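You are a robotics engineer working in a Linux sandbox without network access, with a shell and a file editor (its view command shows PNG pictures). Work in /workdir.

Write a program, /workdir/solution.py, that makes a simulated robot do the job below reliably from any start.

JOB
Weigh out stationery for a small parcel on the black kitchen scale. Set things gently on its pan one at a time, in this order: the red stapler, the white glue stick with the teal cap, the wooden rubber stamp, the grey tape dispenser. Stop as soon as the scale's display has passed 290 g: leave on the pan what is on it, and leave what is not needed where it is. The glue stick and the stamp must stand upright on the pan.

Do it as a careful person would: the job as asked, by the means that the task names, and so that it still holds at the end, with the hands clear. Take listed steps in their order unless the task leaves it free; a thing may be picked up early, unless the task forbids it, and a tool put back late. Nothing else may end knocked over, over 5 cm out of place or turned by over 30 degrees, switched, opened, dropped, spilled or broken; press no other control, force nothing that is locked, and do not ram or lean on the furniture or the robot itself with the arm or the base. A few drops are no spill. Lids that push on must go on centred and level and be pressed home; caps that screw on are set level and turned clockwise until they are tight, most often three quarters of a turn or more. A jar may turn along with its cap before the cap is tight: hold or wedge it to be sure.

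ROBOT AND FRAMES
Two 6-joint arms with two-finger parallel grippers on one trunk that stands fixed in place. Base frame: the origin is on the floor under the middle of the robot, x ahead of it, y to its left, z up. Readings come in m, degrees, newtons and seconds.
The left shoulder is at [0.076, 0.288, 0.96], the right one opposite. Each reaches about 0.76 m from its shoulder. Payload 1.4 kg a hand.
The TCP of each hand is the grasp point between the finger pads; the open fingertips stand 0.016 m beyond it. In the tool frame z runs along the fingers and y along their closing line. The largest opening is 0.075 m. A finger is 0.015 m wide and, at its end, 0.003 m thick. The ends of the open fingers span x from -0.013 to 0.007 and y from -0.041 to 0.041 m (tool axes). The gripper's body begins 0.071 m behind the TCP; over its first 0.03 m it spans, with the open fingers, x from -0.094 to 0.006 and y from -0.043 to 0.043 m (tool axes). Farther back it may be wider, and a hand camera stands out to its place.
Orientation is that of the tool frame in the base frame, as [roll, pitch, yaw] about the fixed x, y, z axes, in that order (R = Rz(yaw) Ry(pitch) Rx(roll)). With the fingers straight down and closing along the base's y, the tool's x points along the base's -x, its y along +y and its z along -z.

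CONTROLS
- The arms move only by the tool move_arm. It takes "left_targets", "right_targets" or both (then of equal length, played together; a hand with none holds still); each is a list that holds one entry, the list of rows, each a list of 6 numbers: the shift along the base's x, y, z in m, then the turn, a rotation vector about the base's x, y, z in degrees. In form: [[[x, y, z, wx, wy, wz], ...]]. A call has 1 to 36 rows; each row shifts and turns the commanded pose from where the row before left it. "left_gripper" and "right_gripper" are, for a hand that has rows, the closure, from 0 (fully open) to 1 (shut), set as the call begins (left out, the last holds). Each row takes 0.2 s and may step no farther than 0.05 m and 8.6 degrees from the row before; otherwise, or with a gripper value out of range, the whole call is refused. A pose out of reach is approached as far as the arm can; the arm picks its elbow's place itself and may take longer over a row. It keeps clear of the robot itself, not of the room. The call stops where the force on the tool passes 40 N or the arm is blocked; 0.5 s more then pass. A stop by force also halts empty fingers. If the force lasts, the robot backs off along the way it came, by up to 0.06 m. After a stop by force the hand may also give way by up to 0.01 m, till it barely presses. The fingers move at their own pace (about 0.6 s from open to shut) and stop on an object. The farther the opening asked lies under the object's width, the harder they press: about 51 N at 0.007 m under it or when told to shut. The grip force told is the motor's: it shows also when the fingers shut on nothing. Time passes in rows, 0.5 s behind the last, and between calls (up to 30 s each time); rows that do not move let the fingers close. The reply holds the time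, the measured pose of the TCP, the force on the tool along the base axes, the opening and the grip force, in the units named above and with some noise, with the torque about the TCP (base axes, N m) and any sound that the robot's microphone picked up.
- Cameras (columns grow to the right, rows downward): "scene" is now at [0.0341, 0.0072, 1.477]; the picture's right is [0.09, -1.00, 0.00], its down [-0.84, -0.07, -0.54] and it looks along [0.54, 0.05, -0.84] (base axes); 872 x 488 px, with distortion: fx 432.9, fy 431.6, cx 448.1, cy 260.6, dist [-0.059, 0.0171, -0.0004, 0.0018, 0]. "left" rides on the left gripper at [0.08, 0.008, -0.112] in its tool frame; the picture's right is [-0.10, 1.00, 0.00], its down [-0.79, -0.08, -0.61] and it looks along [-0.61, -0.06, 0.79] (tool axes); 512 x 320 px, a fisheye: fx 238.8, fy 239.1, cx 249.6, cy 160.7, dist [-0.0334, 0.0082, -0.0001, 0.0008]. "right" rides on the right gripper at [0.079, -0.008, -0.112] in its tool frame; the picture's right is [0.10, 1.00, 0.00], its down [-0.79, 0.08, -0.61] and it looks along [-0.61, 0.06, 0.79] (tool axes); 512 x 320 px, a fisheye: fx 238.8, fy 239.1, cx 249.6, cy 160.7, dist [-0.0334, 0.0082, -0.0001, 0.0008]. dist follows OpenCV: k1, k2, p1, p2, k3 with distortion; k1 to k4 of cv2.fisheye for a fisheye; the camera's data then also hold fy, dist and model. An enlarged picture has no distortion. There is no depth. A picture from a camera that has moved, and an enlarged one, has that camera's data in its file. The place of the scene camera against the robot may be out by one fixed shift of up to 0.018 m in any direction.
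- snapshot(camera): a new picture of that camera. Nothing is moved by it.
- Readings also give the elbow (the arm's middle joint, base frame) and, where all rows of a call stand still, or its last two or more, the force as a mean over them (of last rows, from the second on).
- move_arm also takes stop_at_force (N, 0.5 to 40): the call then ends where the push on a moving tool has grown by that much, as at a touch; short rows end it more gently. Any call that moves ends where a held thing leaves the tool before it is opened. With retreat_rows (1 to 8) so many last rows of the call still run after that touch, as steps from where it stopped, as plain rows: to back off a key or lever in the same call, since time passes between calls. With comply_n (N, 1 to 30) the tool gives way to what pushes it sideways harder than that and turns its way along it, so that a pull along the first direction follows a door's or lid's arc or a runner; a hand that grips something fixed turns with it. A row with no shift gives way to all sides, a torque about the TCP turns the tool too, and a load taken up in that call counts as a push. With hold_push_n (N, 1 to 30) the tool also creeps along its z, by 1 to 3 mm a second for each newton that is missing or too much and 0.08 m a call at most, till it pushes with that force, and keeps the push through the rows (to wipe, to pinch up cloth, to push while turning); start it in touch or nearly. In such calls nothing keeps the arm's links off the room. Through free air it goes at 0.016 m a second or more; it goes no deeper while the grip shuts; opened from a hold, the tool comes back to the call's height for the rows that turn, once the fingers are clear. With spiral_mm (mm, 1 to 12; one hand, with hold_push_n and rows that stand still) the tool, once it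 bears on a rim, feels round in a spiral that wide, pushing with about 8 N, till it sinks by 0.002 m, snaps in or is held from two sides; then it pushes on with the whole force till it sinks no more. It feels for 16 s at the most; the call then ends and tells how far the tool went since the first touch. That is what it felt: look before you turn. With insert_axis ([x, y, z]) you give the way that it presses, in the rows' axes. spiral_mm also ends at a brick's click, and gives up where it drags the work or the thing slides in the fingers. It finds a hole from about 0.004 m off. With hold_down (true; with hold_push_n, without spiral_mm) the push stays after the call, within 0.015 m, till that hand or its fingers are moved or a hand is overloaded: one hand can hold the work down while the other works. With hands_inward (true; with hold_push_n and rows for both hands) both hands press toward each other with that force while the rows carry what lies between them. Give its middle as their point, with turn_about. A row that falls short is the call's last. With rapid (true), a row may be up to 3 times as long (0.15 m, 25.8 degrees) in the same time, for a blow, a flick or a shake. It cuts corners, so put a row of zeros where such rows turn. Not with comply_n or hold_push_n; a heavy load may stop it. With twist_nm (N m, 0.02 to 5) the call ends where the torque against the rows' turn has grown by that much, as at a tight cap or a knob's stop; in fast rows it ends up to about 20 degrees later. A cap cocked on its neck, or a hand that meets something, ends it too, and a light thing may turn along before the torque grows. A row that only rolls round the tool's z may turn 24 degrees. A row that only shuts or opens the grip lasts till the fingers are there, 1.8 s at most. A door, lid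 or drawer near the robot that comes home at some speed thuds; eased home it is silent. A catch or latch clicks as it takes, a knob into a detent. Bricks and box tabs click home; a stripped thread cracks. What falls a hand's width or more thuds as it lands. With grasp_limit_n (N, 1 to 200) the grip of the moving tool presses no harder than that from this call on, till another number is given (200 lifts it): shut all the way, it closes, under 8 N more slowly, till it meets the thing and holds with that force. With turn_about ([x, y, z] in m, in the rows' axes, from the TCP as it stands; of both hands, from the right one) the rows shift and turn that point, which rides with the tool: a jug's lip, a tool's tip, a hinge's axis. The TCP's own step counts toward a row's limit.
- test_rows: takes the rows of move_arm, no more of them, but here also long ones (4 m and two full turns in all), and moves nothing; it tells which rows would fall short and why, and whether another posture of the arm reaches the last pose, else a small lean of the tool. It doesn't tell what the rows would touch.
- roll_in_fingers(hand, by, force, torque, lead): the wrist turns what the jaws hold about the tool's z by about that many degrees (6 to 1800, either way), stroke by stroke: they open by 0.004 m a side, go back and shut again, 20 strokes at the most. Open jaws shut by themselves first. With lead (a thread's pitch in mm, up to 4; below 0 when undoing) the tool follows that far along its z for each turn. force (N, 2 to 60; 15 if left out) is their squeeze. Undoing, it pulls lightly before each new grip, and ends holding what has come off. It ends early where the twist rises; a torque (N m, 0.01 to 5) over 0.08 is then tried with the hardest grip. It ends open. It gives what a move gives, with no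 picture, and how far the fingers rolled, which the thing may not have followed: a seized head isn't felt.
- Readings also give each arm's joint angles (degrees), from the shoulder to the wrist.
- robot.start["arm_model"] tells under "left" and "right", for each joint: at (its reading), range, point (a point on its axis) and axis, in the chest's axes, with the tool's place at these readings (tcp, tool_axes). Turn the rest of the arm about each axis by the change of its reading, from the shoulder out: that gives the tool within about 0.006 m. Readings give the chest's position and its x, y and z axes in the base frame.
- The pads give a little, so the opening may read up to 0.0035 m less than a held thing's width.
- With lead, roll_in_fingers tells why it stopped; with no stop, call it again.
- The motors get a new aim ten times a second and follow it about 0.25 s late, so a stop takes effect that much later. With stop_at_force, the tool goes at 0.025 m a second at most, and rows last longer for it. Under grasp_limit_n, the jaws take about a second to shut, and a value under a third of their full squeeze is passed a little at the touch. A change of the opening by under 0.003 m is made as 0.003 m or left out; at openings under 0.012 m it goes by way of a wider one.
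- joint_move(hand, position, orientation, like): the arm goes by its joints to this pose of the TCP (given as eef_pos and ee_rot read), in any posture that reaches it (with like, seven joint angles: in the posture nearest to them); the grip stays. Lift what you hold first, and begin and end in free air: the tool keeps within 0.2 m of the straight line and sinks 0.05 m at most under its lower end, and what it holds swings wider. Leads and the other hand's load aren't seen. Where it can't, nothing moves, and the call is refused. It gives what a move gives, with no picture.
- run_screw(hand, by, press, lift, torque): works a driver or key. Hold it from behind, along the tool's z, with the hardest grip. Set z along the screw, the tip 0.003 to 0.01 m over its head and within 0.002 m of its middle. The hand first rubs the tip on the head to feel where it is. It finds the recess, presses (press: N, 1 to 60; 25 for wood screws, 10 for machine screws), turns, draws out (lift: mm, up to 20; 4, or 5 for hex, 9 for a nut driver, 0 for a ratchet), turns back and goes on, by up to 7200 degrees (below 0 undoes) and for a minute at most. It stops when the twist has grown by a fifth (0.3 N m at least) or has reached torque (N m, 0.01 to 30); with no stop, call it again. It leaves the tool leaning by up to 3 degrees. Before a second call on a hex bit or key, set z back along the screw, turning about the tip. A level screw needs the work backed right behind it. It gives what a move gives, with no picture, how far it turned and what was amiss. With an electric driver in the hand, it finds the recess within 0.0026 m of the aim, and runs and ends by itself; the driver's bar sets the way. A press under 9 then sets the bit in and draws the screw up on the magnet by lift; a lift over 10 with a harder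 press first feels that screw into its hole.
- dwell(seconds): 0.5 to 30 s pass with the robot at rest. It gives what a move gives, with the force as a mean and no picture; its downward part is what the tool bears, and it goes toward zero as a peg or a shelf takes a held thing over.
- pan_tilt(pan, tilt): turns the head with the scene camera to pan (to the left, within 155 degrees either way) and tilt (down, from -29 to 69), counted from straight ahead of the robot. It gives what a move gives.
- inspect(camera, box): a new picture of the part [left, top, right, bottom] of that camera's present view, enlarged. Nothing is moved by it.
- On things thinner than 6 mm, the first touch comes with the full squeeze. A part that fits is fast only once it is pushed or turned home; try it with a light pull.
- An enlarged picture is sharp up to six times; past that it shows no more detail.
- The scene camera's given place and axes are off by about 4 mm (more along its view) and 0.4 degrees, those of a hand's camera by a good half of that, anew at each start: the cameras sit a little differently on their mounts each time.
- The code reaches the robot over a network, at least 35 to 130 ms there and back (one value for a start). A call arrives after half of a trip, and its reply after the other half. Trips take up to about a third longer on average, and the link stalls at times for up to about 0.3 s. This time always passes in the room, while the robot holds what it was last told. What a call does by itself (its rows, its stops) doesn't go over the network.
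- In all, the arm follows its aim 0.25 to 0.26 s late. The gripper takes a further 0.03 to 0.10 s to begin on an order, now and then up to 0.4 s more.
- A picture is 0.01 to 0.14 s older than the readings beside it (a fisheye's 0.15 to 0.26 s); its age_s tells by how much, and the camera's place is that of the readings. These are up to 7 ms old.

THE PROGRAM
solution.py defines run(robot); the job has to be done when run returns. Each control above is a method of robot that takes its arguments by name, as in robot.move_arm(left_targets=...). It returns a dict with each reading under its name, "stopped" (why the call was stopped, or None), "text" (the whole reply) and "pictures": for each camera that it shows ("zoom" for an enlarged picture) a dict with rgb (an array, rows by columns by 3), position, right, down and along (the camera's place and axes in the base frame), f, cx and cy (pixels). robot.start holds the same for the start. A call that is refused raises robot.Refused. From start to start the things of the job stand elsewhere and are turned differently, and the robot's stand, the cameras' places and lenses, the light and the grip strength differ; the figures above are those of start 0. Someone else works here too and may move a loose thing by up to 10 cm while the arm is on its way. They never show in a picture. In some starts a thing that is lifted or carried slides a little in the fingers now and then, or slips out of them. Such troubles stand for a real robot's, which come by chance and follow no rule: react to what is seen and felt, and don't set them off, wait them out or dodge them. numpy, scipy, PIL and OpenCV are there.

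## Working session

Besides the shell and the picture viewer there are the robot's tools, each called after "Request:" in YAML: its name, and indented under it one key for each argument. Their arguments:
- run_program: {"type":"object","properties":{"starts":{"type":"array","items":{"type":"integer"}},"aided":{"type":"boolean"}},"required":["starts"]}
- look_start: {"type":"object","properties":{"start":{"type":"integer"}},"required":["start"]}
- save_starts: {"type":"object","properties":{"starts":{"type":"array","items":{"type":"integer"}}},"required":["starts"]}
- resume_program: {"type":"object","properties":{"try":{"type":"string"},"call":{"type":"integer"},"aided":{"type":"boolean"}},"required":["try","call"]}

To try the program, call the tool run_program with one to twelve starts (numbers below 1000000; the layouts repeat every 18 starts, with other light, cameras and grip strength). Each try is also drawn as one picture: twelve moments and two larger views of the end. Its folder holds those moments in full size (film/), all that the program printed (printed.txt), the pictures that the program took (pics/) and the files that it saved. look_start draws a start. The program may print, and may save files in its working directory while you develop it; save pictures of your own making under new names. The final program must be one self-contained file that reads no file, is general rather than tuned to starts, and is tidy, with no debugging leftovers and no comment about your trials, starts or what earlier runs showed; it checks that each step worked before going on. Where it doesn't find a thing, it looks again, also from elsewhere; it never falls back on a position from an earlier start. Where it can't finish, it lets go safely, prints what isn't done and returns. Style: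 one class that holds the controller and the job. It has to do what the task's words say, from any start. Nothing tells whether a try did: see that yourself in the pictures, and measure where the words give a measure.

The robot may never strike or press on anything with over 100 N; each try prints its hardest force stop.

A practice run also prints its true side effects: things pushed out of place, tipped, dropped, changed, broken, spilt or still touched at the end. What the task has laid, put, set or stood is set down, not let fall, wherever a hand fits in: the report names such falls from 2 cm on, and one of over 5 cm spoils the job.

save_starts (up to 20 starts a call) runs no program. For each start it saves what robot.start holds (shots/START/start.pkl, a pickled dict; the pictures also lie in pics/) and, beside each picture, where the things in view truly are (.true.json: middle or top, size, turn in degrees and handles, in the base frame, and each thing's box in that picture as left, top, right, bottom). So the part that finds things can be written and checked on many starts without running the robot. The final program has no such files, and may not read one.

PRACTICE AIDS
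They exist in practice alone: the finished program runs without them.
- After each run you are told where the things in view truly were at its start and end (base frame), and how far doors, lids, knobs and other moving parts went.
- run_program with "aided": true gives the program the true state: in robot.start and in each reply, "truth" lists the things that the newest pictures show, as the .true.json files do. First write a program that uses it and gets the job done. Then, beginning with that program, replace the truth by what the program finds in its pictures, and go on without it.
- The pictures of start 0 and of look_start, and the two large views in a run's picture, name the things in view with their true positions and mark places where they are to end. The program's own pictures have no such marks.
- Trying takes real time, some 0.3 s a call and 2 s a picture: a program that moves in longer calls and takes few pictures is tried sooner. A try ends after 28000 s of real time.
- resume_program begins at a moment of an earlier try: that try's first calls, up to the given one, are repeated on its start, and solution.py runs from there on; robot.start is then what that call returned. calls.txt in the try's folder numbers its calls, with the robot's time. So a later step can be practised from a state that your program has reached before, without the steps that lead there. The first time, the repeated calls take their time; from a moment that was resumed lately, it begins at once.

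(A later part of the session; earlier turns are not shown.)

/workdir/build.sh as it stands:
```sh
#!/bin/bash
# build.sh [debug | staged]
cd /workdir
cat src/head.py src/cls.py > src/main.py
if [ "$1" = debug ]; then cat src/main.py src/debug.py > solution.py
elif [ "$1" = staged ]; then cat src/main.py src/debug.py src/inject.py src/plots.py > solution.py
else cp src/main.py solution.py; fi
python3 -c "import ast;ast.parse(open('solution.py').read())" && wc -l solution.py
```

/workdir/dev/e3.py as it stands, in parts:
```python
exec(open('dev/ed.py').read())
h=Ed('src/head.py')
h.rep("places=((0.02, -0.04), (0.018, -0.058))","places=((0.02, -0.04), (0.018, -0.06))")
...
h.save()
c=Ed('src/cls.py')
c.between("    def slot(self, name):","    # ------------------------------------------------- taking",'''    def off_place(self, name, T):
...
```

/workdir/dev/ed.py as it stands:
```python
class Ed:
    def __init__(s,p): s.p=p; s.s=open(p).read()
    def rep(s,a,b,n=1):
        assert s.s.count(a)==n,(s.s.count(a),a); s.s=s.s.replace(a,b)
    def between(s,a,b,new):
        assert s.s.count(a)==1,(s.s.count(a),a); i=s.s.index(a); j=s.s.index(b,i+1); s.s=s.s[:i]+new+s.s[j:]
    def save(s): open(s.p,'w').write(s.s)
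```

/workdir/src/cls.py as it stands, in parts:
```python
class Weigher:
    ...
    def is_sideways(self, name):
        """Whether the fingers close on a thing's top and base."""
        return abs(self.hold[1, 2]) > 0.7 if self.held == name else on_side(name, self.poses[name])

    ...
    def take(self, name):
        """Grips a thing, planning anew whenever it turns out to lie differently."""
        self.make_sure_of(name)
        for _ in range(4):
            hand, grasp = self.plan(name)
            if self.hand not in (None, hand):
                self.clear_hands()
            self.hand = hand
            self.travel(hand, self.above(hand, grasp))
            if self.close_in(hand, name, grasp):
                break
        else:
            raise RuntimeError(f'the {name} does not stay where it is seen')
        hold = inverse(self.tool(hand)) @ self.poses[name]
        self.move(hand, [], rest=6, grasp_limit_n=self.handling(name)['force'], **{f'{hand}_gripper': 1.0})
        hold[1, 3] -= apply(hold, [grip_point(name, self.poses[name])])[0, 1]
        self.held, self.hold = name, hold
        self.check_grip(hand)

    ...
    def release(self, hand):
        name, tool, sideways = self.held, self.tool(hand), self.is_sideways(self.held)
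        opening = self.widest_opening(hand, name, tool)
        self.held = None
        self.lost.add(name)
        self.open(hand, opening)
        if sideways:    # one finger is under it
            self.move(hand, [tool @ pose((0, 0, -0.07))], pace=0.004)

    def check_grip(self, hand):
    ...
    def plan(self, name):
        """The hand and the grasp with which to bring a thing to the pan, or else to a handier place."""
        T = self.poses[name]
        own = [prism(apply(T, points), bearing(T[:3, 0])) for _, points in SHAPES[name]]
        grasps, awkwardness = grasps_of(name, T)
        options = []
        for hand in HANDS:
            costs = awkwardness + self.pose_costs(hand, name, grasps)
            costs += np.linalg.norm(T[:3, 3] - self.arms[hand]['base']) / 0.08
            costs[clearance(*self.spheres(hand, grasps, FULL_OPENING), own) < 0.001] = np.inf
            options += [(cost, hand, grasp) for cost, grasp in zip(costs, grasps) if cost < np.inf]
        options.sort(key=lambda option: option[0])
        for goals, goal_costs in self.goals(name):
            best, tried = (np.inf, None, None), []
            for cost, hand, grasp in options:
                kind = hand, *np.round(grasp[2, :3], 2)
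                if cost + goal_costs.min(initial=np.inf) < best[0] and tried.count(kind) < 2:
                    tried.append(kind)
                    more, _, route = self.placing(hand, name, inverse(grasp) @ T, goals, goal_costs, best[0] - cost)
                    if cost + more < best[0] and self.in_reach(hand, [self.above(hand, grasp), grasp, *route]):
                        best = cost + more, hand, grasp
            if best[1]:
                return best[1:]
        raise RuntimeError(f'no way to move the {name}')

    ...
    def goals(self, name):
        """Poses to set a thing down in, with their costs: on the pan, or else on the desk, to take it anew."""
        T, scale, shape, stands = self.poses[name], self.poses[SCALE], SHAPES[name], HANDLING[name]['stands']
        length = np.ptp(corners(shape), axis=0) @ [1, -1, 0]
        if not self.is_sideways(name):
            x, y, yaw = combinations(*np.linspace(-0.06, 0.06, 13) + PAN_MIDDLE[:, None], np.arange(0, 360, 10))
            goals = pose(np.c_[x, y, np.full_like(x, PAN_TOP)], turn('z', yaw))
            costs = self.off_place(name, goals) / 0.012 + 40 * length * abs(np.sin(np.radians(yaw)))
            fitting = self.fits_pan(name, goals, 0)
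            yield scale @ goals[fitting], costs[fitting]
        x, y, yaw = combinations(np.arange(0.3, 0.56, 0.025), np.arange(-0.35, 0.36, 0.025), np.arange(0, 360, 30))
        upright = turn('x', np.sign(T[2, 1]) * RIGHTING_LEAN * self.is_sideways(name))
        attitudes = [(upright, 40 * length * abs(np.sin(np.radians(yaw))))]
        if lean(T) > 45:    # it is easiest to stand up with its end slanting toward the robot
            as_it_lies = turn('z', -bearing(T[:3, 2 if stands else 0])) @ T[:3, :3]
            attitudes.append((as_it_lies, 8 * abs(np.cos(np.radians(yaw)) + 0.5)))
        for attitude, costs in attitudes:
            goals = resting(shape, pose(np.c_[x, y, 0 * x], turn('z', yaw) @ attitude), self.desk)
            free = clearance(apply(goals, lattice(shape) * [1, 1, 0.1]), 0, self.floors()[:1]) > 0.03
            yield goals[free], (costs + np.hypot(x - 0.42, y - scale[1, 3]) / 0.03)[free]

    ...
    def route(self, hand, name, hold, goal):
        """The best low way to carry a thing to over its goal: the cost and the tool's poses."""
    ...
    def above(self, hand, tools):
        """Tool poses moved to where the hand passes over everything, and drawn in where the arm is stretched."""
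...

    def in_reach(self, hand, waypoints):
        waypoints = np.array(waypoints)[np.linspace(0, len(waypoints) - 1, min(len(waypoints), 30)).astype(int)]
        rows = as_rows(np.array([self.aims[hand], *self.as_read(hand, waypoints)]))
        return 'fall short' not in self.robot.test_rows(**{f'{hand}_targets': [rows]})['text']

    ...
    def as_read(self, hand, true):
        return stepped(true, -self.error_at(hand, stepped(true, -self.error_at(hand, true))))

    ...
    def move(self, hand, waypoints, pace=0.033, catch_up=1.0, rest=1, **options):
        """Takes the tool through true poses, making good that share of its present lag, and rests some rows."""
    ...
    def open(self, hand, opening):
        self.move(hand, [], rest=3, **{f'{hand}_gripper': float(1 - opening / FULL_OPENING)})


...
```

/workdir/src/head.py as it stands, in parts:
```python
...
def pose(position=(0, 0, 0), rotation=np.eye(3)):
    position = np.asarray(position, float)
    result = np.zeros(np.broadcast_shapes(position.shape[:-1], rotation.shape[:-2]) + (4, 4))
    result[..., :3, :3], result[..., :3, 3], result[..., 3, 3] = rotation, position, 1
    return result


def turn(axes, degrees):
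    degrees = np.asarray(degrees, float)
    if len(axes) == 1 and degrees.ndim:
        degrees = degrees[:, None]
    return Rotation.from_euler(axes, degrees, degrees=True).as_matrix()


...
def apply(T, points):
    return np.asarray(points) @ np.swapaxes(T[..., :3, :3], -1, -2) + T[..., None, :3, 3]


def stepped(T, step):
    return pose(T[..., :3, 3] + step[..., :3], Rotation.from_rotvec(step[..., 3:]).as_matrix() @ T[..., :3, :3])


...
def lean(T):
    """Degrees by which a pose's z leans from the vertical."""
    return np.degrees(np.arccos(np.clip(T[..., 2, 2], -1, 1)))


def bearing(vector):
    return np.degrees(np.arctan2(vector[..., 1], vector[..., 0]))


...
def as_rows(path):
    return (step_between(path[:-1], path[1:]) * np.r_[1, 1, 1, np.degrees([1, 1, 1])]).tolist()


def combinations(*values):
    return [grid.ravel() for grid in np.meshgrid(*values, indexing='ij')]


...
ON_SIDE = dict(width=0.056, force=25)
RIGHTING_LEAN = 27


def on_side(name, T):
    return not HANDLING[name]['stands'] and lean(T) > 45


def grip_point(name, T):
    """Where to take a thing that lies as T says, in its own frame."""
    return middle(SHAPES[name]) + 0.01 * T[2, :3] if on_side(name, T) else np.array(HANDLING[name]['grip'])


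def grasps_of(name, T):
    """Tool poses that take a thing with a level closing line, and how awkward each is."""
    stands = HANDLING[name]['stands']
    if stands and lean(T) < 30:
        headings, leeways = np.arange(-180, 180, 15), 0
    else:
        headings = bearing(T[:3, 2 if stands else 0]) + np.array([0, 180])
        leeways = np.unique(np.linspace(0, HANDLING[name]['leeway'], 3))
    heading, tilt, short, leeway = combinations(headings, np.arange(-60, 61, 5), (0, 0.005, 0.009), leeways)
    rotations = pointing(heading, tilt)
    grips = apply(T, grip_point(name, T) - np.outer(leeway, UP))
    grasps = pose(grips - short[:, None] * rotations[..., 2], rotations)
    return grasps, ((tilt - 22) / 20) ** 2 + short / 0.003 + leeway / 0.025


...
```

View /workdir/dev/a.jpg

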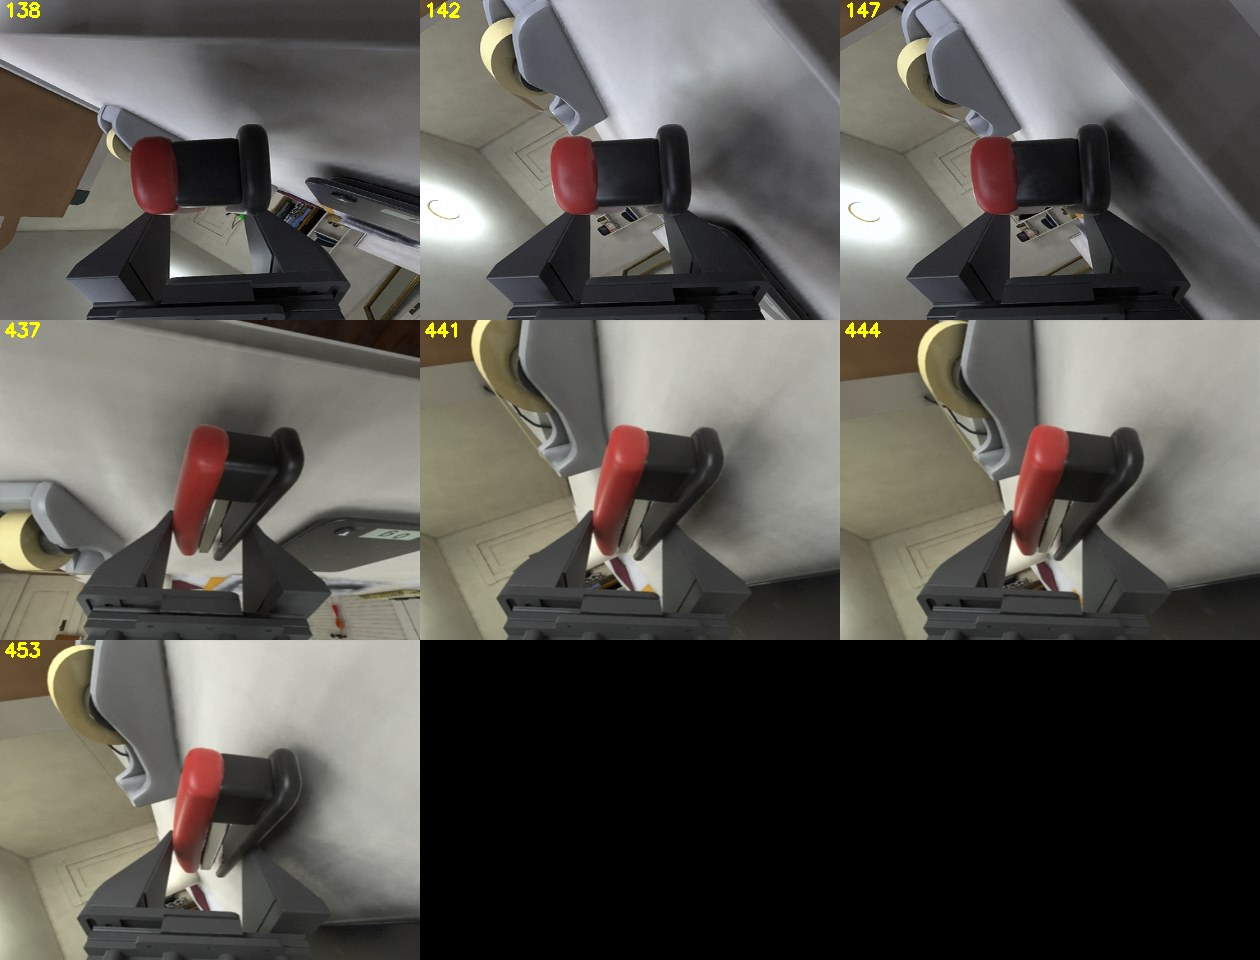

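```bash
cd /workdir && cat > dev/e4.py <<'EOF'
exec(open('dev/ed.py').read())
h=Ed('src/head.py')
h.rep("RIGHTING_LEAN = 27\n","RIGHTING_LEAN = 32\nBACK_OFF = pose((0, 0, -0.07))\n")
h.rep("""    heading, tilt, short, leeway = combinations(headings, np.arange(-60, 61, 5), (0, 0.005, 0.009), leeways)
""","""    tilts = np.arange(-15, 36, 5) if on_side(name, T) else np.arange(-60, 61, 5)
    heading, tilt, short, leeway = combinations(headings, tilts, (0, 0.005, 0.009), leeways)
""")
h.save()
c=Ed('src/cls.py')
c.rep("""            self.move(hand, [tool @ pose((0, 0, -0.07))], pace=0.004)
""","""            self.move(hand, [tool @ BACK_OFF], pace=0.004)
""")
c.rep("""        hold[1, 3] -= apply(hold, [grip_point(name, self.poses[name])])[0, 1]
""","""        if self.is_sideways(name):      # its base settles flat against a pad
            hold = stepped(hold, np.r_[0, 0, 0, np.cross(hold[:3, 2], [0, hold[1, 2], 0])])
        hold[1, 3] -= apply(hold, [grip_point(name, self.poses[name])])[0, 1]
""")
c.rep("""                    if cost + more < best[0] and self.in_reach(hand, [self.above(hand, grasp), grasp, *route]):
""","""                    if cost + more < best[0] and self.in_reach(hand, name, grasp, route):
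""")
c.between("    def in_reach(self, hand, waypoints):","        rows = as_rows(np.array([self.aims",'''    def in_reach(self, hand, name, grasp, route):
        """Whether the arm can come down to a grasp, follow a route and get away again."""
        waypoints = [self.above(hand, grasp), grasp, *route[::-(1 + len(route) // 28)][::-1]]
        if self.is_sideways(name):
            waypoints.append(route[-1] @ BACK_OFF)
''')
c.rep("*self.as_read(hand, waypoints)]))\n        return 'fall short'","*self.as_read(hand, np.array(waypoints))]))\n        return 'fall short'")
c.between("        attitudes = [(upright, 40 *","        for attitude, costs in attitudes:",'''        crosswise = 40 * length * abs(np.sin(np.radians(yaw)))
        attitudes = [(upright, crosswise)]
        if lean(T) > 45:    # a thing that has to stand is easiest to raise with its top slanting toward the robot
            as_it_lies = turn('z', -bearing(T[:3, 2 if stands else 0])) @ T[:3, :3]
            attitudes.append((as_it_lies, 8 * abs(np.cos(np.radians(yaw)) + 0.5) if stands else crosswise))
''')
c.save()
EOF
python3 dev/e4.py;  time python3 dev/plantest2.py stapler 36 v | cut -c1-250
```

```text
0 0 stapler [ 0.601 -0.298] yaw 97 sc [ 0.597 -0.05 ] r h  97 t  0 s1.1>h   0 t  0 s0.0 (-222,-25,   0) z20 0.5s | r h   0 t 35 s0.0>h   0 t 40 s0.0 ( 18,-40,   0) z37 0.1s
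1 1 stapler [ 0.459 -0.229] yaw -18 sc [ 0.56  -0.142] r h -18 t 10 s0.0>h  60 t 18 s0.0 (-210,-33,  60) z37 0.1s | r h  60 t 50 s0.0>h  10 t 55 s0.0 ( 18,-40,  10) z38 0.1s
2 2 stapler [ 0.478 -0.28 ] yaw -158 sc [ 0.518 -0.05 ] r h  22 t  5 s0.0>h  -0 t  9 s0.0 (-218,  0, 180) z34 0.4s | r h  -0 t 10 s0.0>h  -0 t 12 s0.0 ( 18,-40, 180) z38 0.1s
3 3 stapler [ 0.485 -0.234] yaw -160 sc [ 0.51  -0.064] r h  20 t 20 s0.0>h  -0 t 34 s0.0 (-85,-136, 180) z37 0.3s | r h  -0 t 20 s0.0>h  -0 t 23 s0.0 ( 18,-40, 180) z37 0.0s
4 4 stapler [ 0.426 -0.349] yaw 166 sc [ 0.51  -0.187] r h -14 t 30 s0.0>h  -0 t 47 s0.0 (-135,-138, 180) z37 0.3s | r h  -0 t 20 s0.0>h  -0 t 23 s0.0 ( 18,-40, 180) z37 0.0s
5 5 stapler [ 0.593 -0.24 ] yaw 23 sc [ 0.583 -0.05 ] r h  23 t 25 s0.0>h   0 t 41 s0.0 (-233,  0,   0) z34 0.2s | r h   0 t 35 s0.0>h   0 t 40 s0.0 ( 18,-40,   0) z38 0.1s
6 6 stapler [ 0.463 -0.241] yaw 44 sc [ 0.566 -0.05 ] r h  44 t 20 s0.0>h   0 t 34 s0.0 (-216,  0,   0) z37 0.3s | r h   0 t 25 s0.0>h   0 t 29 s0.0 ( 18,-40,   0) z37 0.1s
7 7 stapler [ 0.373 -0.338] yaw 109 sc [ 0.46  -0.159] r h -71 t 20 s0.0>h   0 t 34 s0.0 (-85,-141, 180) z90 1.4s | r h  -0 t 20 s0.0>h  -0 t 23 s0.0 ( 18,-40, 180) z37 0.0s
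8 8 stapler [ 0.438 -0.291] yaw -5 sc [ 0.414 -0.05 ] r h  -5 t 20 s0.0>h  -0 t 34 s0.0 ( 11,-150,   0) z32 0.3s | r h   0 t 20 s0.0>h   0 t 23 s0.0 ( 18,-40,   0) z37 0.0s
9 9 stapler [ 0.43  -0.372] yaw -93 sc [ 0.46  -0.177] r h -93 t 20 s0.0>h   0 t 34 s0.0 (-35,-148,   0) z20 0.3s | r h   0 t 20 s0.0>h   0 t 23 s0.0 ( 18,-40,   0) z37 0.0s
10 10 stapler [ 0.416 -0.234] yaw -63 sc [ 0.501 -0.05 ] r h -63 t 20 s0.0>h   0 t 34 s0.0 (-76,-150,   0) z37 0.3s | r h   0 t 20 s0.0>h   0 t 23 s0.0 ( 18,-40,   0) z38 0.0s
11 11 stapler [ 0.466 -0.214] yaw 180 sc [ 0.509 -0.05 ] r h  -0 t 20 s0.0>h   0 t 34 s0.0 (-84,-150, 180) z22 0.3s | r h  -0 t 20 s0.0>h  -0 t 23 s0.0 ( 18,-40, 180) z37 0.0s
12 12 stapler [ 0.394 -0.236] yaw -43 sc [ 0.446 -0.05 ] r h -43 t 25 s0.0>h  -0 t 41 s0.0 (-21,-175,   0) z19 0.3s | r h   0 t 30 s0.0>h  -0 t 34 s0.0 ( 18,-40,   0) z37 0.1s
13 13 stapler [ 0.479 -0.253] yaw -66 sc [ 0.53 -0.05] r h -66 t 25 s0.0>h  -0 t 41 s0.0 (-105,-150,   0) z19 0.3s | r h   0 t 20 s0.0>h   0 t 23 s0.0 ( 18,-40,   0) z38 0.0s
14 14 stapler [ 0.565 -0.184] yaw 57 sc [0.513 0.   ] r h  57 t 30 s0.0>h   0 t 47 s0.0 (-38,-175,   0) z19 0.2s | r h   0 t 50 s0.0>h  -0 t 55 s0.0 ( 18,-40,   0) z38 0.1s
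15 15 stapler [ 0.443 -0.24 ] yaw -20 sc [ 0.45 -0.05] r h -20 t 25 s0.0>h  -0 t 41 s0.0 (-25,-175,   0) z18 0.3s | r h   0 t 30 s0.0>h  -0 t 34 s0.0 ( 18,-40,   0) z37 0.1s
16 16 stapler [ 0.563 -0.244] yaw 147 sc [ 0.617 -0.05 ] r h -33 t 30 s0.0>h  -0 t 47 s0.0 (-217,  0, 180) z38 0.3s | r h  -0 t 35 s0.0>h  -0 t 40 s0.0 ( 18,-40, 180) z37 0.1s
17 17 stapler [ 0.423 -0.286] yaw 58 sc [ 0.469 -0.1  ] r h  58 t 20 s0.0>h   0 t 34 s0.0 (-44,-150,   0) z37 0.3s | r h   0 t 20 s0.0>h   0 t 23 s0.0 ( 18,-40,   0) z37 0.0s
18 0 stapler [ 0.619 -0.275] yaw -19 sc [ 0.597 -0.05 ] r h -19 t 35 s0.0>h  30 t 53 s0.0 (-222,-50,  30) z31 0.2s | r h  30 t 50 s0.0>h  10 t 55 s0.0 ( 18,-40,  10) z38 0.1s
19 1 stapler [ 0.53 -0.33] yaw -30 sc [ 0.56  -0.142] r h -30 t 20 s0.0>h   0 t 34 s0.0 (-235,-33,   0) z38 0.3s | r h   0 t 15 s0.0>h   0 t 18 s0.3 ( 18,-40,   0) z37 0.1s
20 2 stapler [ 0.498 -0.178] yaw 166 sc [ 0.518 -0.05 ] r h -14 t 25 s0.0>h  -0 t 41 s0.0 (-43,-175, 180) z18 0.3s | r h  -0 t 50 s0.0>h  -0 t 55 s0.0 ( 18,-40, 180) z38 0.1s
21 3 stapler [ 0.577 -0.222] yaw 0 sc [ 0.51  -0.064] r h   0 t 30 s0.0>h  -0 t 47 s0.0 (-85,-136,   0) z33 0.2s | r h   0 t 20 s0.0>h   0 t 23 s0.0 ( 18,-40,   0) z37 0.0s
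22 4 stapler [ 0.369 -0.368] yaw -15 sc [ 0.51  -0.187] r h -15 t 30 s0.0>h  -0 t 47 s0.0 (-135,-138,   0) z31 0.3s | r h   0 t 20 s0.0>h   0 t 23 s0.0 ( 18,-40,   0) z37 0.0s
23 5 stapler [ 0.446 -0.241] yaw -129 sc [ 0.583 -0.05 ] r h  51 t 20 s0.0>h   0 t 34 s0.0 (-233,  0, 180) z25 0.3s | r h  -0 t 35 s0.0>h  -0 t 40 s0.0 ( 18,-40, 180) z37 0.1s
24 6 stapler [ 0.453 -0.211] yaw 134 sc [ 0.566 -0.05 ] r h -46 t 20 s0.0>h  -0 t 34 s0.0 (-216,  0, 180) z38 0.3s | r h  -0 t 25 s0.0>h  -0 t 29 s0.0 ( 18,-40, 180) z37 0.1s
25 7 stapler [ 0.424 -0.367] yaw -159 sc [ 0.46  -0.159] r h  21 t 20 s0.0>h  -0 t 34 s0.0 (-85,-141, 180) z32 0.3s | r h  -0 t 20 s0.0>h  -0 t 23 s0.0 ( 18,-40, 180) z37 0.0s
26 8 stapler [ 0.412 -0.231] yaw 73 sc [ 0.414 -0.05 ] r h  73 t 15 s0.0>h  -0 t 27 s0.0 (-14,-175,   0) z19 0.2s | r h   0 t 30 s0.0>h  -0 t 34 s0.0 ( 18,-40,   0) z37 0.1s
27 9 stapler [ 0.466 -0.376] yaw -76 sc [ 0.46  -0.177] r h -76 t 25 s0.0>h   0 t 41 s0.0 (-35,-148,   0) z19 0.3s | r h   0 t 20 s0.0>h   0 t 23 s0.0 ( 18,-40,   0) z37 0.0s
28 10 stapler [ 0.427 -0.233] yaw -13 sc [ 0.501 -0.05 ] r h -13 t 20 s0.0>h  -0 t 34 s0.0 (-76,-150,   0) z18 0.3s | r h   0 t 20 s0.0>h   0 t 23 s0.0 ( 18,-40,   0) z38 0.0s
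29 11 stapler [ 0.476 -0.154] yaw -178 sc [ 0.509 -0.05 ] r h   2 t 25 s0.0>h  -0 t 41 s0.0 (-59,-175, 180) z18 0.3s | r h  -0 t 50 s0.0>h  -0 t 55 s0.0 ( 18,-40, 180) z37 0.1s
30 12 stapler [ 0.376 -0.282] yaw 154 sc [ 0.446 -0.05 ] r h -26 t 20 s0.0>h  -0 t 34 s0.0 (-21,-150, 180) z18 0.3s | r h  -0 t 20 s0.0>h  -0 t 23 s0.0 ( 18,-40, 180) z37 0.0s
31 13 stapler [ 0.528 -0.262] yaw 153 sc [ 0.53 -0.05] r h -27 t 25 s0.0>h  -0 t 41 s0.0 (-105,-150, 180) z18 0.3s | r h  -0 t 20 s0.0>h  -0 t 23 s0.0 ( 18,-40, 180) z38 0.0s
32 14 stapler [ 0.559 -0.142] yaw -154 sc [0.513 0.   ] r h  26 t 30 s0.0>h  -0 t 47 s0.0 (-38,-175, 180) z18 0.2s | r h  -0 t 50 s0.0>h  -0 t 55 s0.0 ( 18,-40, 180) z38 0.1s
33 15 stapler [ 0.508 -0.315] yaw 87 sc [ 0.45 -0.05] r h -93 t 25 s0.1>h  -0 t 41 s0.0 (-25,-175, 180) z90 1.0s | r h  -0 t 30 s0.0>h  -0 t 34 s0.0 ( 18,-40, 180) z37 0.1s
34 16 stapler [ 0.523 -0.234] yaw -27 sc [ 0.617 -0.05 ] r h -27 t 25 s0.0>h  -0 t 41 s0.0 (-217,  0,   0) z38 0.3s | r h   0 t 35 s0.0>h   0 t 40 s0.0 ( 18,-40,   0) z38 0.1s
35 17 stapler [ 0.407 -0.27 ] yaw 16 sc [ 0.469 -0.1  ] r h  16 t 20 s0.0>h  -0 t 34 s0.0 (-44,-150,   0) z37 0.3s | r h   0 t 20 s0.0>h   0 t 23 s0.0 ( 18,-40,   0) z37 0.0s
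stapler ok 1.0 legs [ 0  0 36]
real	0m18.544s
user	0m18.401s
sys	0m0.296s
```

```bash
cd /workdir && cat > src/plots.py <<'EOF'
PLOTS = [
 [['drop', 'stapler', 0.004], ['topple', 'glue stick', -0.04, 0, 35]],
 [['drop', 'stapler', 0.012], ['hide', 'rubber stamp']],
 [['drop', 'stapler', -0.006], ['topple', 'rubber stamp', -0.03, 40, 0]],
 [['drop', 'stapler', 0.016], ['topple', 'glue stick', -0.03, -30, 0]],
]
EOF
./build.sh staged; (python3 dev/plantest2.py glue_pan 54 > /tmp/t0 2>&1 & python3 dev/plantest2.py stamp_pan 54 > /tmp/t1 2>&1; wait); cat /tmp/t0 /tmp/t1 | cut -c1-230
```

```text
1440 solution.py
0 0 glue stick [0.646 0.06 ] yaw -84 sc [ 0.597 -0.05 ] FAIL glue stick
5 5 glue stick [ 0.682 -0.007] yaw -160 sc [ 0.583 -0.05 ] FAIL glue stick
6 6 glue stick [ 0.61  -0.047] yaw 45 sc [ 0.566 -0.05 ] FAIL glue stick
8 8 glue stick [ 0.523 -0.023] yaw -166 sc [ 0.414 -0.05 ] FAIL glue stick
12 12 glue stick [ 0.47  -0.053] yaw 0 sc [ 0.446 -0.05 ] FAIL glue stick
13 13 glue stick [0.626 0.035] yaw -139 sc [ 0.53 -0.05] FAIL glue stick
18 0 glue stick [0.649 0.023] yaw -60 sc [ 0.597 -0.05 ] FAIL glue stick
22 4 glue stick [ 0.442 -0.231] yaw 42 sc [ 0.51  -0.187] FAIL glue stick
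25 7 glue stick [ 0.365 -0.194] yaw 42 sc [ 0.46  -0.159] FAIL glue stick
47 11 glue stick [ 0.603 -0.031] yaw 177 sc [ 0.509 -0.05 ] FAIL glue stick
49 13 glue stick [ 0.657 -0.016] yaw -171 sc [ 0.53 -0.05] FAIL glue stick
50 14 glue stick [0.617 0.041] yaw -167 sc [0.513 0.   ] FAIL glue stick
51 15 glue stick [ 0.452 -0.042] yaw -10 sc [ 0.45 -0.05] FAIL glue stick
glue_pan ok 0.7592592592592593 legs [ 0 24 17]
0 0 rubber stamp [0.651 0.018] yaw -67 sc [ 0.597 -0.05 ] FAIL rubber stamp
5 5 rubber stamp [ 0.543 -0.045] yaw 19 sc [ 0.583 -0.05 ] FAIL rubber stamp
14 14 rubber stamp [0.521 0.032] yaw 40 sc [0.513 0.   ] FAIL rubber stamp
18 0 rubber stamp [0.623 0.026] yaw -101 sc [ 0.597 -0.05 ] FAIL rubber stamp
19 1 rubber stamp [ 0.564 -0.106] yaw 22 sc [ 0.56  -0.142] FAIL rubber stamp
21 3 rubber stamp [ 0.463 -0.034] yaw -17 sc [ 0.51  -0.064] FAIL rubber stamp
23 5 rubber stamp [ 0.5   -0.052] yaw 36 sc [ 0.583 -0.05 ] FAIL rubber stamp
24 6 rubber stamp [ 0.66  -0.008] yaw 177 sc [ 0.566 -0.05 ] FAIL rubber stamp
25 7 rubber stamp [ 0.394 -0.146] yaw 0 sc [ 0.46  -0.159] FAIL rubber stamp
27 9 rubber stamp [ 0.381 -0.183] yaw 23 sc [ 0.46  -0.177] FAIL rubber stamp
32 14 rubber stamp [0.625 0.052] yaw 157 sc [0.513 0.   ] FAIL rubber stamp
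34 16 rubber stamp [0.619 0.016] yaw -136 sc [ 0.617 -0.05 ] FAIL rubber stamp
35 17 rubber stamp [ 0.572 -0.032] yaw -158 sc [ 0.469 -0.1  ] FAIL rubber stamp
36 0 rubber stamp [ 0.526 -0.034] yaw 11 sc [ 0.597 -0.05 ] FAIL rubber stamp
38 2 rubber stamp [ 0.52  -0.013] yaw -0 sc [ 0.518 -0.05 ] FAIL rubber stamp
39 3 rubber stamp [ 0.504 -0.048] yaw -166 sc [ 0.51  -0.064] FAIL rubber stamp
42 6 rubber stamp [ 0.612 -0.043] yaw 68 sc [ 0.566 -0.05 ] FAIL rubber stamp
45 9 rubber stamp [ 0.543 -0.118] yaw -170 sc [ 0.46  -0.177] FAIL rubber stamp
48 12 rubber stamp [ 0.539 -0.039] yaw 145 sc [ 0.446 -0.05 ] FAIL rubber stamp
52 16 rubber stamp [0.651 0.012] yaw -2 sc [ 0.617 -0.05 ] FAIL rubber stamp
stamp_pan ok 0.6296296296296297 legs [ 0 23 10  1]
```

Request:
run_program:
  starts: [2163,2182,2196,2228]
  aided: true

```text
start 2163: the program ran to its end; ended at 166 s after 176 calls; force stops 0; side effects: glue stick tipped; picture: runs/016_start2163/film.png
truly, at the start (base frame, m): stapler middle [0.55, -0.232, 0.756], turned -136.0 degrees; kitchen scale pan top [0.528, -0.064, 0.758], turned -90.0 degrees; glue stick middle [0.421, 0.152, 0.788], turned 113.0 degrees; rubber stamp middle [0.371, 0.286, 0.779], turned -117.0 degrees; tape dispenser middle [0.474, -0.378, 0.776], turned -170.0 degrees; brown paper bag middle [0.38, -0.675, 0.885]; kitchen scale middle [0.51, -0.064, 0.749], turned -90.0 degrees; kitchen scale tare button middle [0.424, -0.119, 0.759], slid to -0.0 (shut 0.0, open 0.002); stapler arm middle [0.549, -0.233, 0.781], turned to -0.0 degrees (shut 0.0, open 9.0)
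truly, at the end (base frame, m): stapler middle [0.521, -0.104, 0.774], turned -170.0 degrees; kitchen scale pan top [0.528, -0.064, 0.758], turned -90.0 degrees; glue stick middle [0.565, 0.008, 0.77], turned 148.0 degrees; rubber stamp middle [0.371, 0.286, 0.779], turned -117.0 degrees; tape dispenser middle [0.474, -0.378, 0.776], turned -170.0 degrees; brown paper bag middle [0.38, -0.675, 0.885]; kitchen scale tare button middle [0.424, -0.119, 0.759], slid to -0.0 (shut 0.0, open 0.002)
truly, parts that move: kitchen scale tare button slides from 0 (shut) to 2 (open) mm: -0 at the start, -0 to -0 on the way, -0 at the end; stapler arm turns from 0 (shut) to 9 (open) degrees: -0 at the start, -0 to 3.7 on the way, -0 at the end; button of the rear black pen slides from 0 (shut) to 6 (open) mm: -0 at the start, -0 to -0 on the way, -0 at the end; button of the front black pen slides from 0 (shut) to 6 (open) mm: -0 at the start, -0 to -0 on the way, -0 at the end
staged [['drop', 'stapler', 0.004], ['topple', 'glue stick', -0.04, 0, 35]]
The display reads 0 g.
Starting over: staged slip
The display reads 230 g.
Starting over: staged slip
Starting over: no way to move the glue stick
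Starting over: no way to move the glue stick
Starting over: no way to move the glue stick
Starting over: no way to move the glue stick
Starting over: no way to move the glue stick
Starting over: no way to move the glue stick
Starting over: no way to move the glue stick
Starting over: no way to move the glue stick
Starting over: no way to move the glue stick
Starting over: no way to move the glue stick
Starting over: no way to move the glue stick
Starting over: no way to move the glue stick
Starting over: no way to move the glue stick
Not done: the display was not seen to pass 290 g; no way to move the glue stick.
The glue stick is not known to be in its place on the pan.

start 2182: the program ran to its end; ended at 280 s after 271 calls; force stops 0; side effects: none; picture: runs/016_start2182/film.png
truly, at the start (base frame, m): stapler middle [0.437, -0.328, 0.756], turned 160.0 degrees; kitchen scale pan top [0.528, -0.187, 0.758], turned -90.0 degrees; glue stick middle [0.333, -0.01, 0.788], turned -121.0 degrees; rubber stamp middle [0.344, 0.075, 0.779], turned 42.0 degrees; tape dispenser middle [0.484, -0.466, 0.776], turned -165.0 degrees; stapler arm middle [0.436, -0.328, 0.781], turned to -0.0 degrees (shut 0.0, open 9.0); kitchen scale tare button middle [0.424, -0.242, 0.759], slid to -0.0 (shut 0.0, open 0.002); kitchen scale middle [0.51, -0.187, 0.749], turned -90.0 degrees
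truly, at the end (base frame, m): stapler middle [0.531, -0.228, 0.774], turned 180.0 degrees; kitchen scale pan top [0.528, -0.187, 0.758], turned -90.0 degrees; glue stick middle [0.568, -0.157, 0.806], turned -120.0 degrees; rubber stamp middle [0.5, -0.147, 0.797], turned 0.0 degrees; tape dispenser middle [0.484, -0.466, 0.776], turned -165.0 degrees; kitchen scale tare button middle [0.424, -0.242, 0.759], slid to -0.0 (shut 0.0, open 0.002); stapler arm middle [0.53, -0.228, 0.799], turned to -0.0 degrees (shut 0.0, open 9.0); brown paper bag middle [0.38, -0.775, 0.885]; kitchen scale middle [0.51, -0.187, 0.749], turned -90.0 degrees
truly, parts that move: stapler arm turns from 0 (shut) to 9 (open) degrees: -0 at the start, -0 to 9 on the way, -0 at the end; kitchen scale tare button slides from 0 (shut) to 2 (open) mm: -0 at the start, -0 to -0 on the way, -0 at the end; button of the front black pen slides from 0 (shut) to 6 (open) mm: -0 at the start, -0 to -0 on the way, -0 at the end; button of the side black pen slides from 0 (shut) to 6 (open) mm: -0 at the start, -0 to -0 on the way, -0 at the end; button of the rear black pen slides from 0 (shut) to 6 (open) mm: -0 at the start, -0 to -0 on the way, -0 at the end
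staged [['drop', 'stapler', 0.012], ['hide', 'rubber stamp']]
The display reads 0 g.
Starting over: staged slip
The display reads 230 g.
The display reads 270 g.
The display reads 315 g.

start 2196: the program ran to its end; ended at 352 s after 320 calls; force stops 1, the hardest at 40 N; side effects: none; picture: runs/016_start2196/film.png
truly, at the start (base frame, m): stapler middle [0.566, -0.288, 0.756], turned 133.0 degrees; kitchen scale pan top [0.615, -0.05, 0.758], turned -90.0 degrees; glue stick middle [0.38, 0.021, 0.788], turned -139.0 degrees; rubber stamp middle [0.517, 0.152, 0.779], turned 133.0 degrees; tape dispenser middle [0.602, -0.423, 0.776], turned -161.0 degrees; brown paper bag middle [0.43, -0.725, 0.885]; kitchen scale tare button middle [0.511, -0.105, 0.759], slid to -0.0 (shut 0.0, open 0.002); kitchen scale middle [0.597, -0.05, 0.749], turned -90.0 degrees; stapler arm middle [0.565, -0.287, 0.781], turned to -0.0 degrees (shut 0.0, open 9.0)
truly, at the end (base frame, m): stapler middle [0.617, -0.087, 0.774], turned -169.0 degrees; kitchen scale pan top [0.615, -0.05, 0.758], turned -90.0 degrees; glue stick middle [0.626, -0.019, 0.806], turned -92.0 degrees; rubber stamp middle [0.576, -0.021, 0.797], turned 120.0 degrees; tape dispenser middle [0.602, -0.423, 0.776], turned -161.0 degrees; brown paper bag middle [0.43, -0.725, 0.885]
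truly, parts that move: kitchen scale tare button slides from 0 (shut) to 2 (open) mm: -0 at the start, -0 to -0 on the way, -0 at the end; stapler arm turns from 0 (shut) to 9 (open) degrees: -0 at the start, -0 to 0.2 on the way, -0 at the end; button of the front black pen slides from 0 (shut) to 6 (open) mm: -0 at the start, -0 to -0 on the way, -0 at the end; button of the side black pen slides from 0 (shut) to 6 (open) mm: -0 at the start, -0 to -0 on the way, -0 at the end; button of the rear black pen slides from 0 (shut) to 6 (open) mm: -0 at the start, -0 to -0 on the way, -0 at the end
staged [['drop', 'stapler', -0.006], ['topple', 'rubber stamp', -0.03, 40, 0]]
The display reads 0 g.
Starting over: staged slip
The display reads 230 g.
The display reads 270 g.
Starting over: stopped in row 19 (right hand): the force on the tool passed its limit at 40 N (the readings are from after the stop); the commanded pose is now the measured one
The display reads 315 g.

start 2228: the program ran to its end; ended at 289 s after 322 calls; force stops 10, the hardest at 49 N; side effects: none; picture: runs/016_start2228/film.png
truly, at the start (base frame, m): stapler middle [0.56, -0.205, 0.756], turned -117.0 degrees; kitchen scale pan top [0.531, 0.0, 0.758], turned -90.0 degrees; glue stick middle [0.428, 0.118, 0.788], turned -144.0 degrees; rubber stamp middle [0.433, 0.241, 0.779], turned -171.0 degrees; tape dispenser middle [0.575, -0.389, 0.776], turned 4.0 degrees; brown paper bag middle [0.43, -0.675, 0.885]; kitchen scale tare button middle [0.427, -0.055, 0.759], slid to -0.0 (shut 0.0, open 0.002); kitchen scale middle [0.513, 0.0, 0.749], turned -90.0 degrees; stapler arm middle [0.559, -0.206, 0.781], turned to -0.0 degrees (shut 0.0, open 9.0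)
truly, at the end (base frame, m): stapler middle [0.535, -0.039, 0.774], turned -170.0 degrees; kitchen scale pan top [0.531, 0.0, 0.758], turned -90.0 degrees; glue stick middle [0.559, 0.061, 0.806], turned 0.0 degrees; rubber stamp middle [0.433, 0.241, 0.779], turned -171.0 degrees; tape dispenser middle [0.575, -0.389, 0.776], turned 4.0 degrees
truly, parts that move: kitchen scale tare button slides from 0 (shut) to 2 (open) mm: -0 at the start, -0 to -0 on the way, -0 at the end; stapler arm turns from 0 (shut) to 9 (open) degrees: -0 at the start, -0 to 1.2 on the way, -0 at the end; button of the front black pen slides from 0 (shut) to 6 (open) mm: -0 at the start, -0 to -0 on the way, -0 at the end; button of the side black pen slides from 0 (shut) to 6 (open) mm: -0 at the start, -0 to -0 on the way, -0 at the end
other arm); the commanded pose is now the measured one
Starting over: stopped in row 4 (right hand): the arm was blocked (forearm on the other arm); the commanded pose is now the measured one
Starting over: stopped in row 3 (right hand): the force on the tool passed its limit at 40 N (the readings are from after the stop) (hand on the other arm); the commanded pose is now the measured one
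Starting over: stopped in row 2 (right hand): the force on the tool passed its limit at 40 N (the readings are from after the stop) (hand on the other arm); the commanded pose is now the measured one
Starting over: stopped in row 2 (right hand): the force on the tool passed its limit at 40 N (the readings are from after the stop) (hand on the other arm); the commanded pose is now the measured one
Starting over: stopped in row 2 (right hand): the force on the tool passed its limit at 40 N (the readings are from after the stop) (hand on the other arm); the commanded pose is now the measured one
Starting over: stopped in row 2 (right hand): the force on the tool passed its limit at 41 N (the readings are from after the stop) (hand on the other arm); the commanded pose is now the measured one
Starting over: stopped in row 2 (right hand): the force on the tool passed its limit at 42 N (the readings are from after the stop) (hand on the other arm); the commanded pose is now the measured one
Starting over: stopped in row 2 (right hand): the force on the tool passed its limit at 46 N (the readings are from after the stop) (hand on the other arm); the commanded pose is now the measured one
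Starting over: stopped in row 2 (right hand): the force on the tool passed its limit at 49 N (the readings are from after the stop) (hand on the other arm); the commanded pose is now the measured one
Starting over: stopped in row 2 (right hand): the force on the tool passed its limit at 47 N (the readings are from after the stop) (hand on the other arm); the commanded pose is now the measured one
The hands are not clear: stopped in row 2 (right hand): the force on the tool passed its limit at 43 N (the readings are from after the stop) (hand on the other arm); the commanded pose is now the measured one.
Not done: the display was not seen to pass 290 g; stopped in row 2 (right hand): the force on the tool passed its limit at 47 N (the readings are from after the stop) (hand on the other arm); the commanded pose is now the measured one.
The rubber stamp is not known to be in its place on the pan.
```

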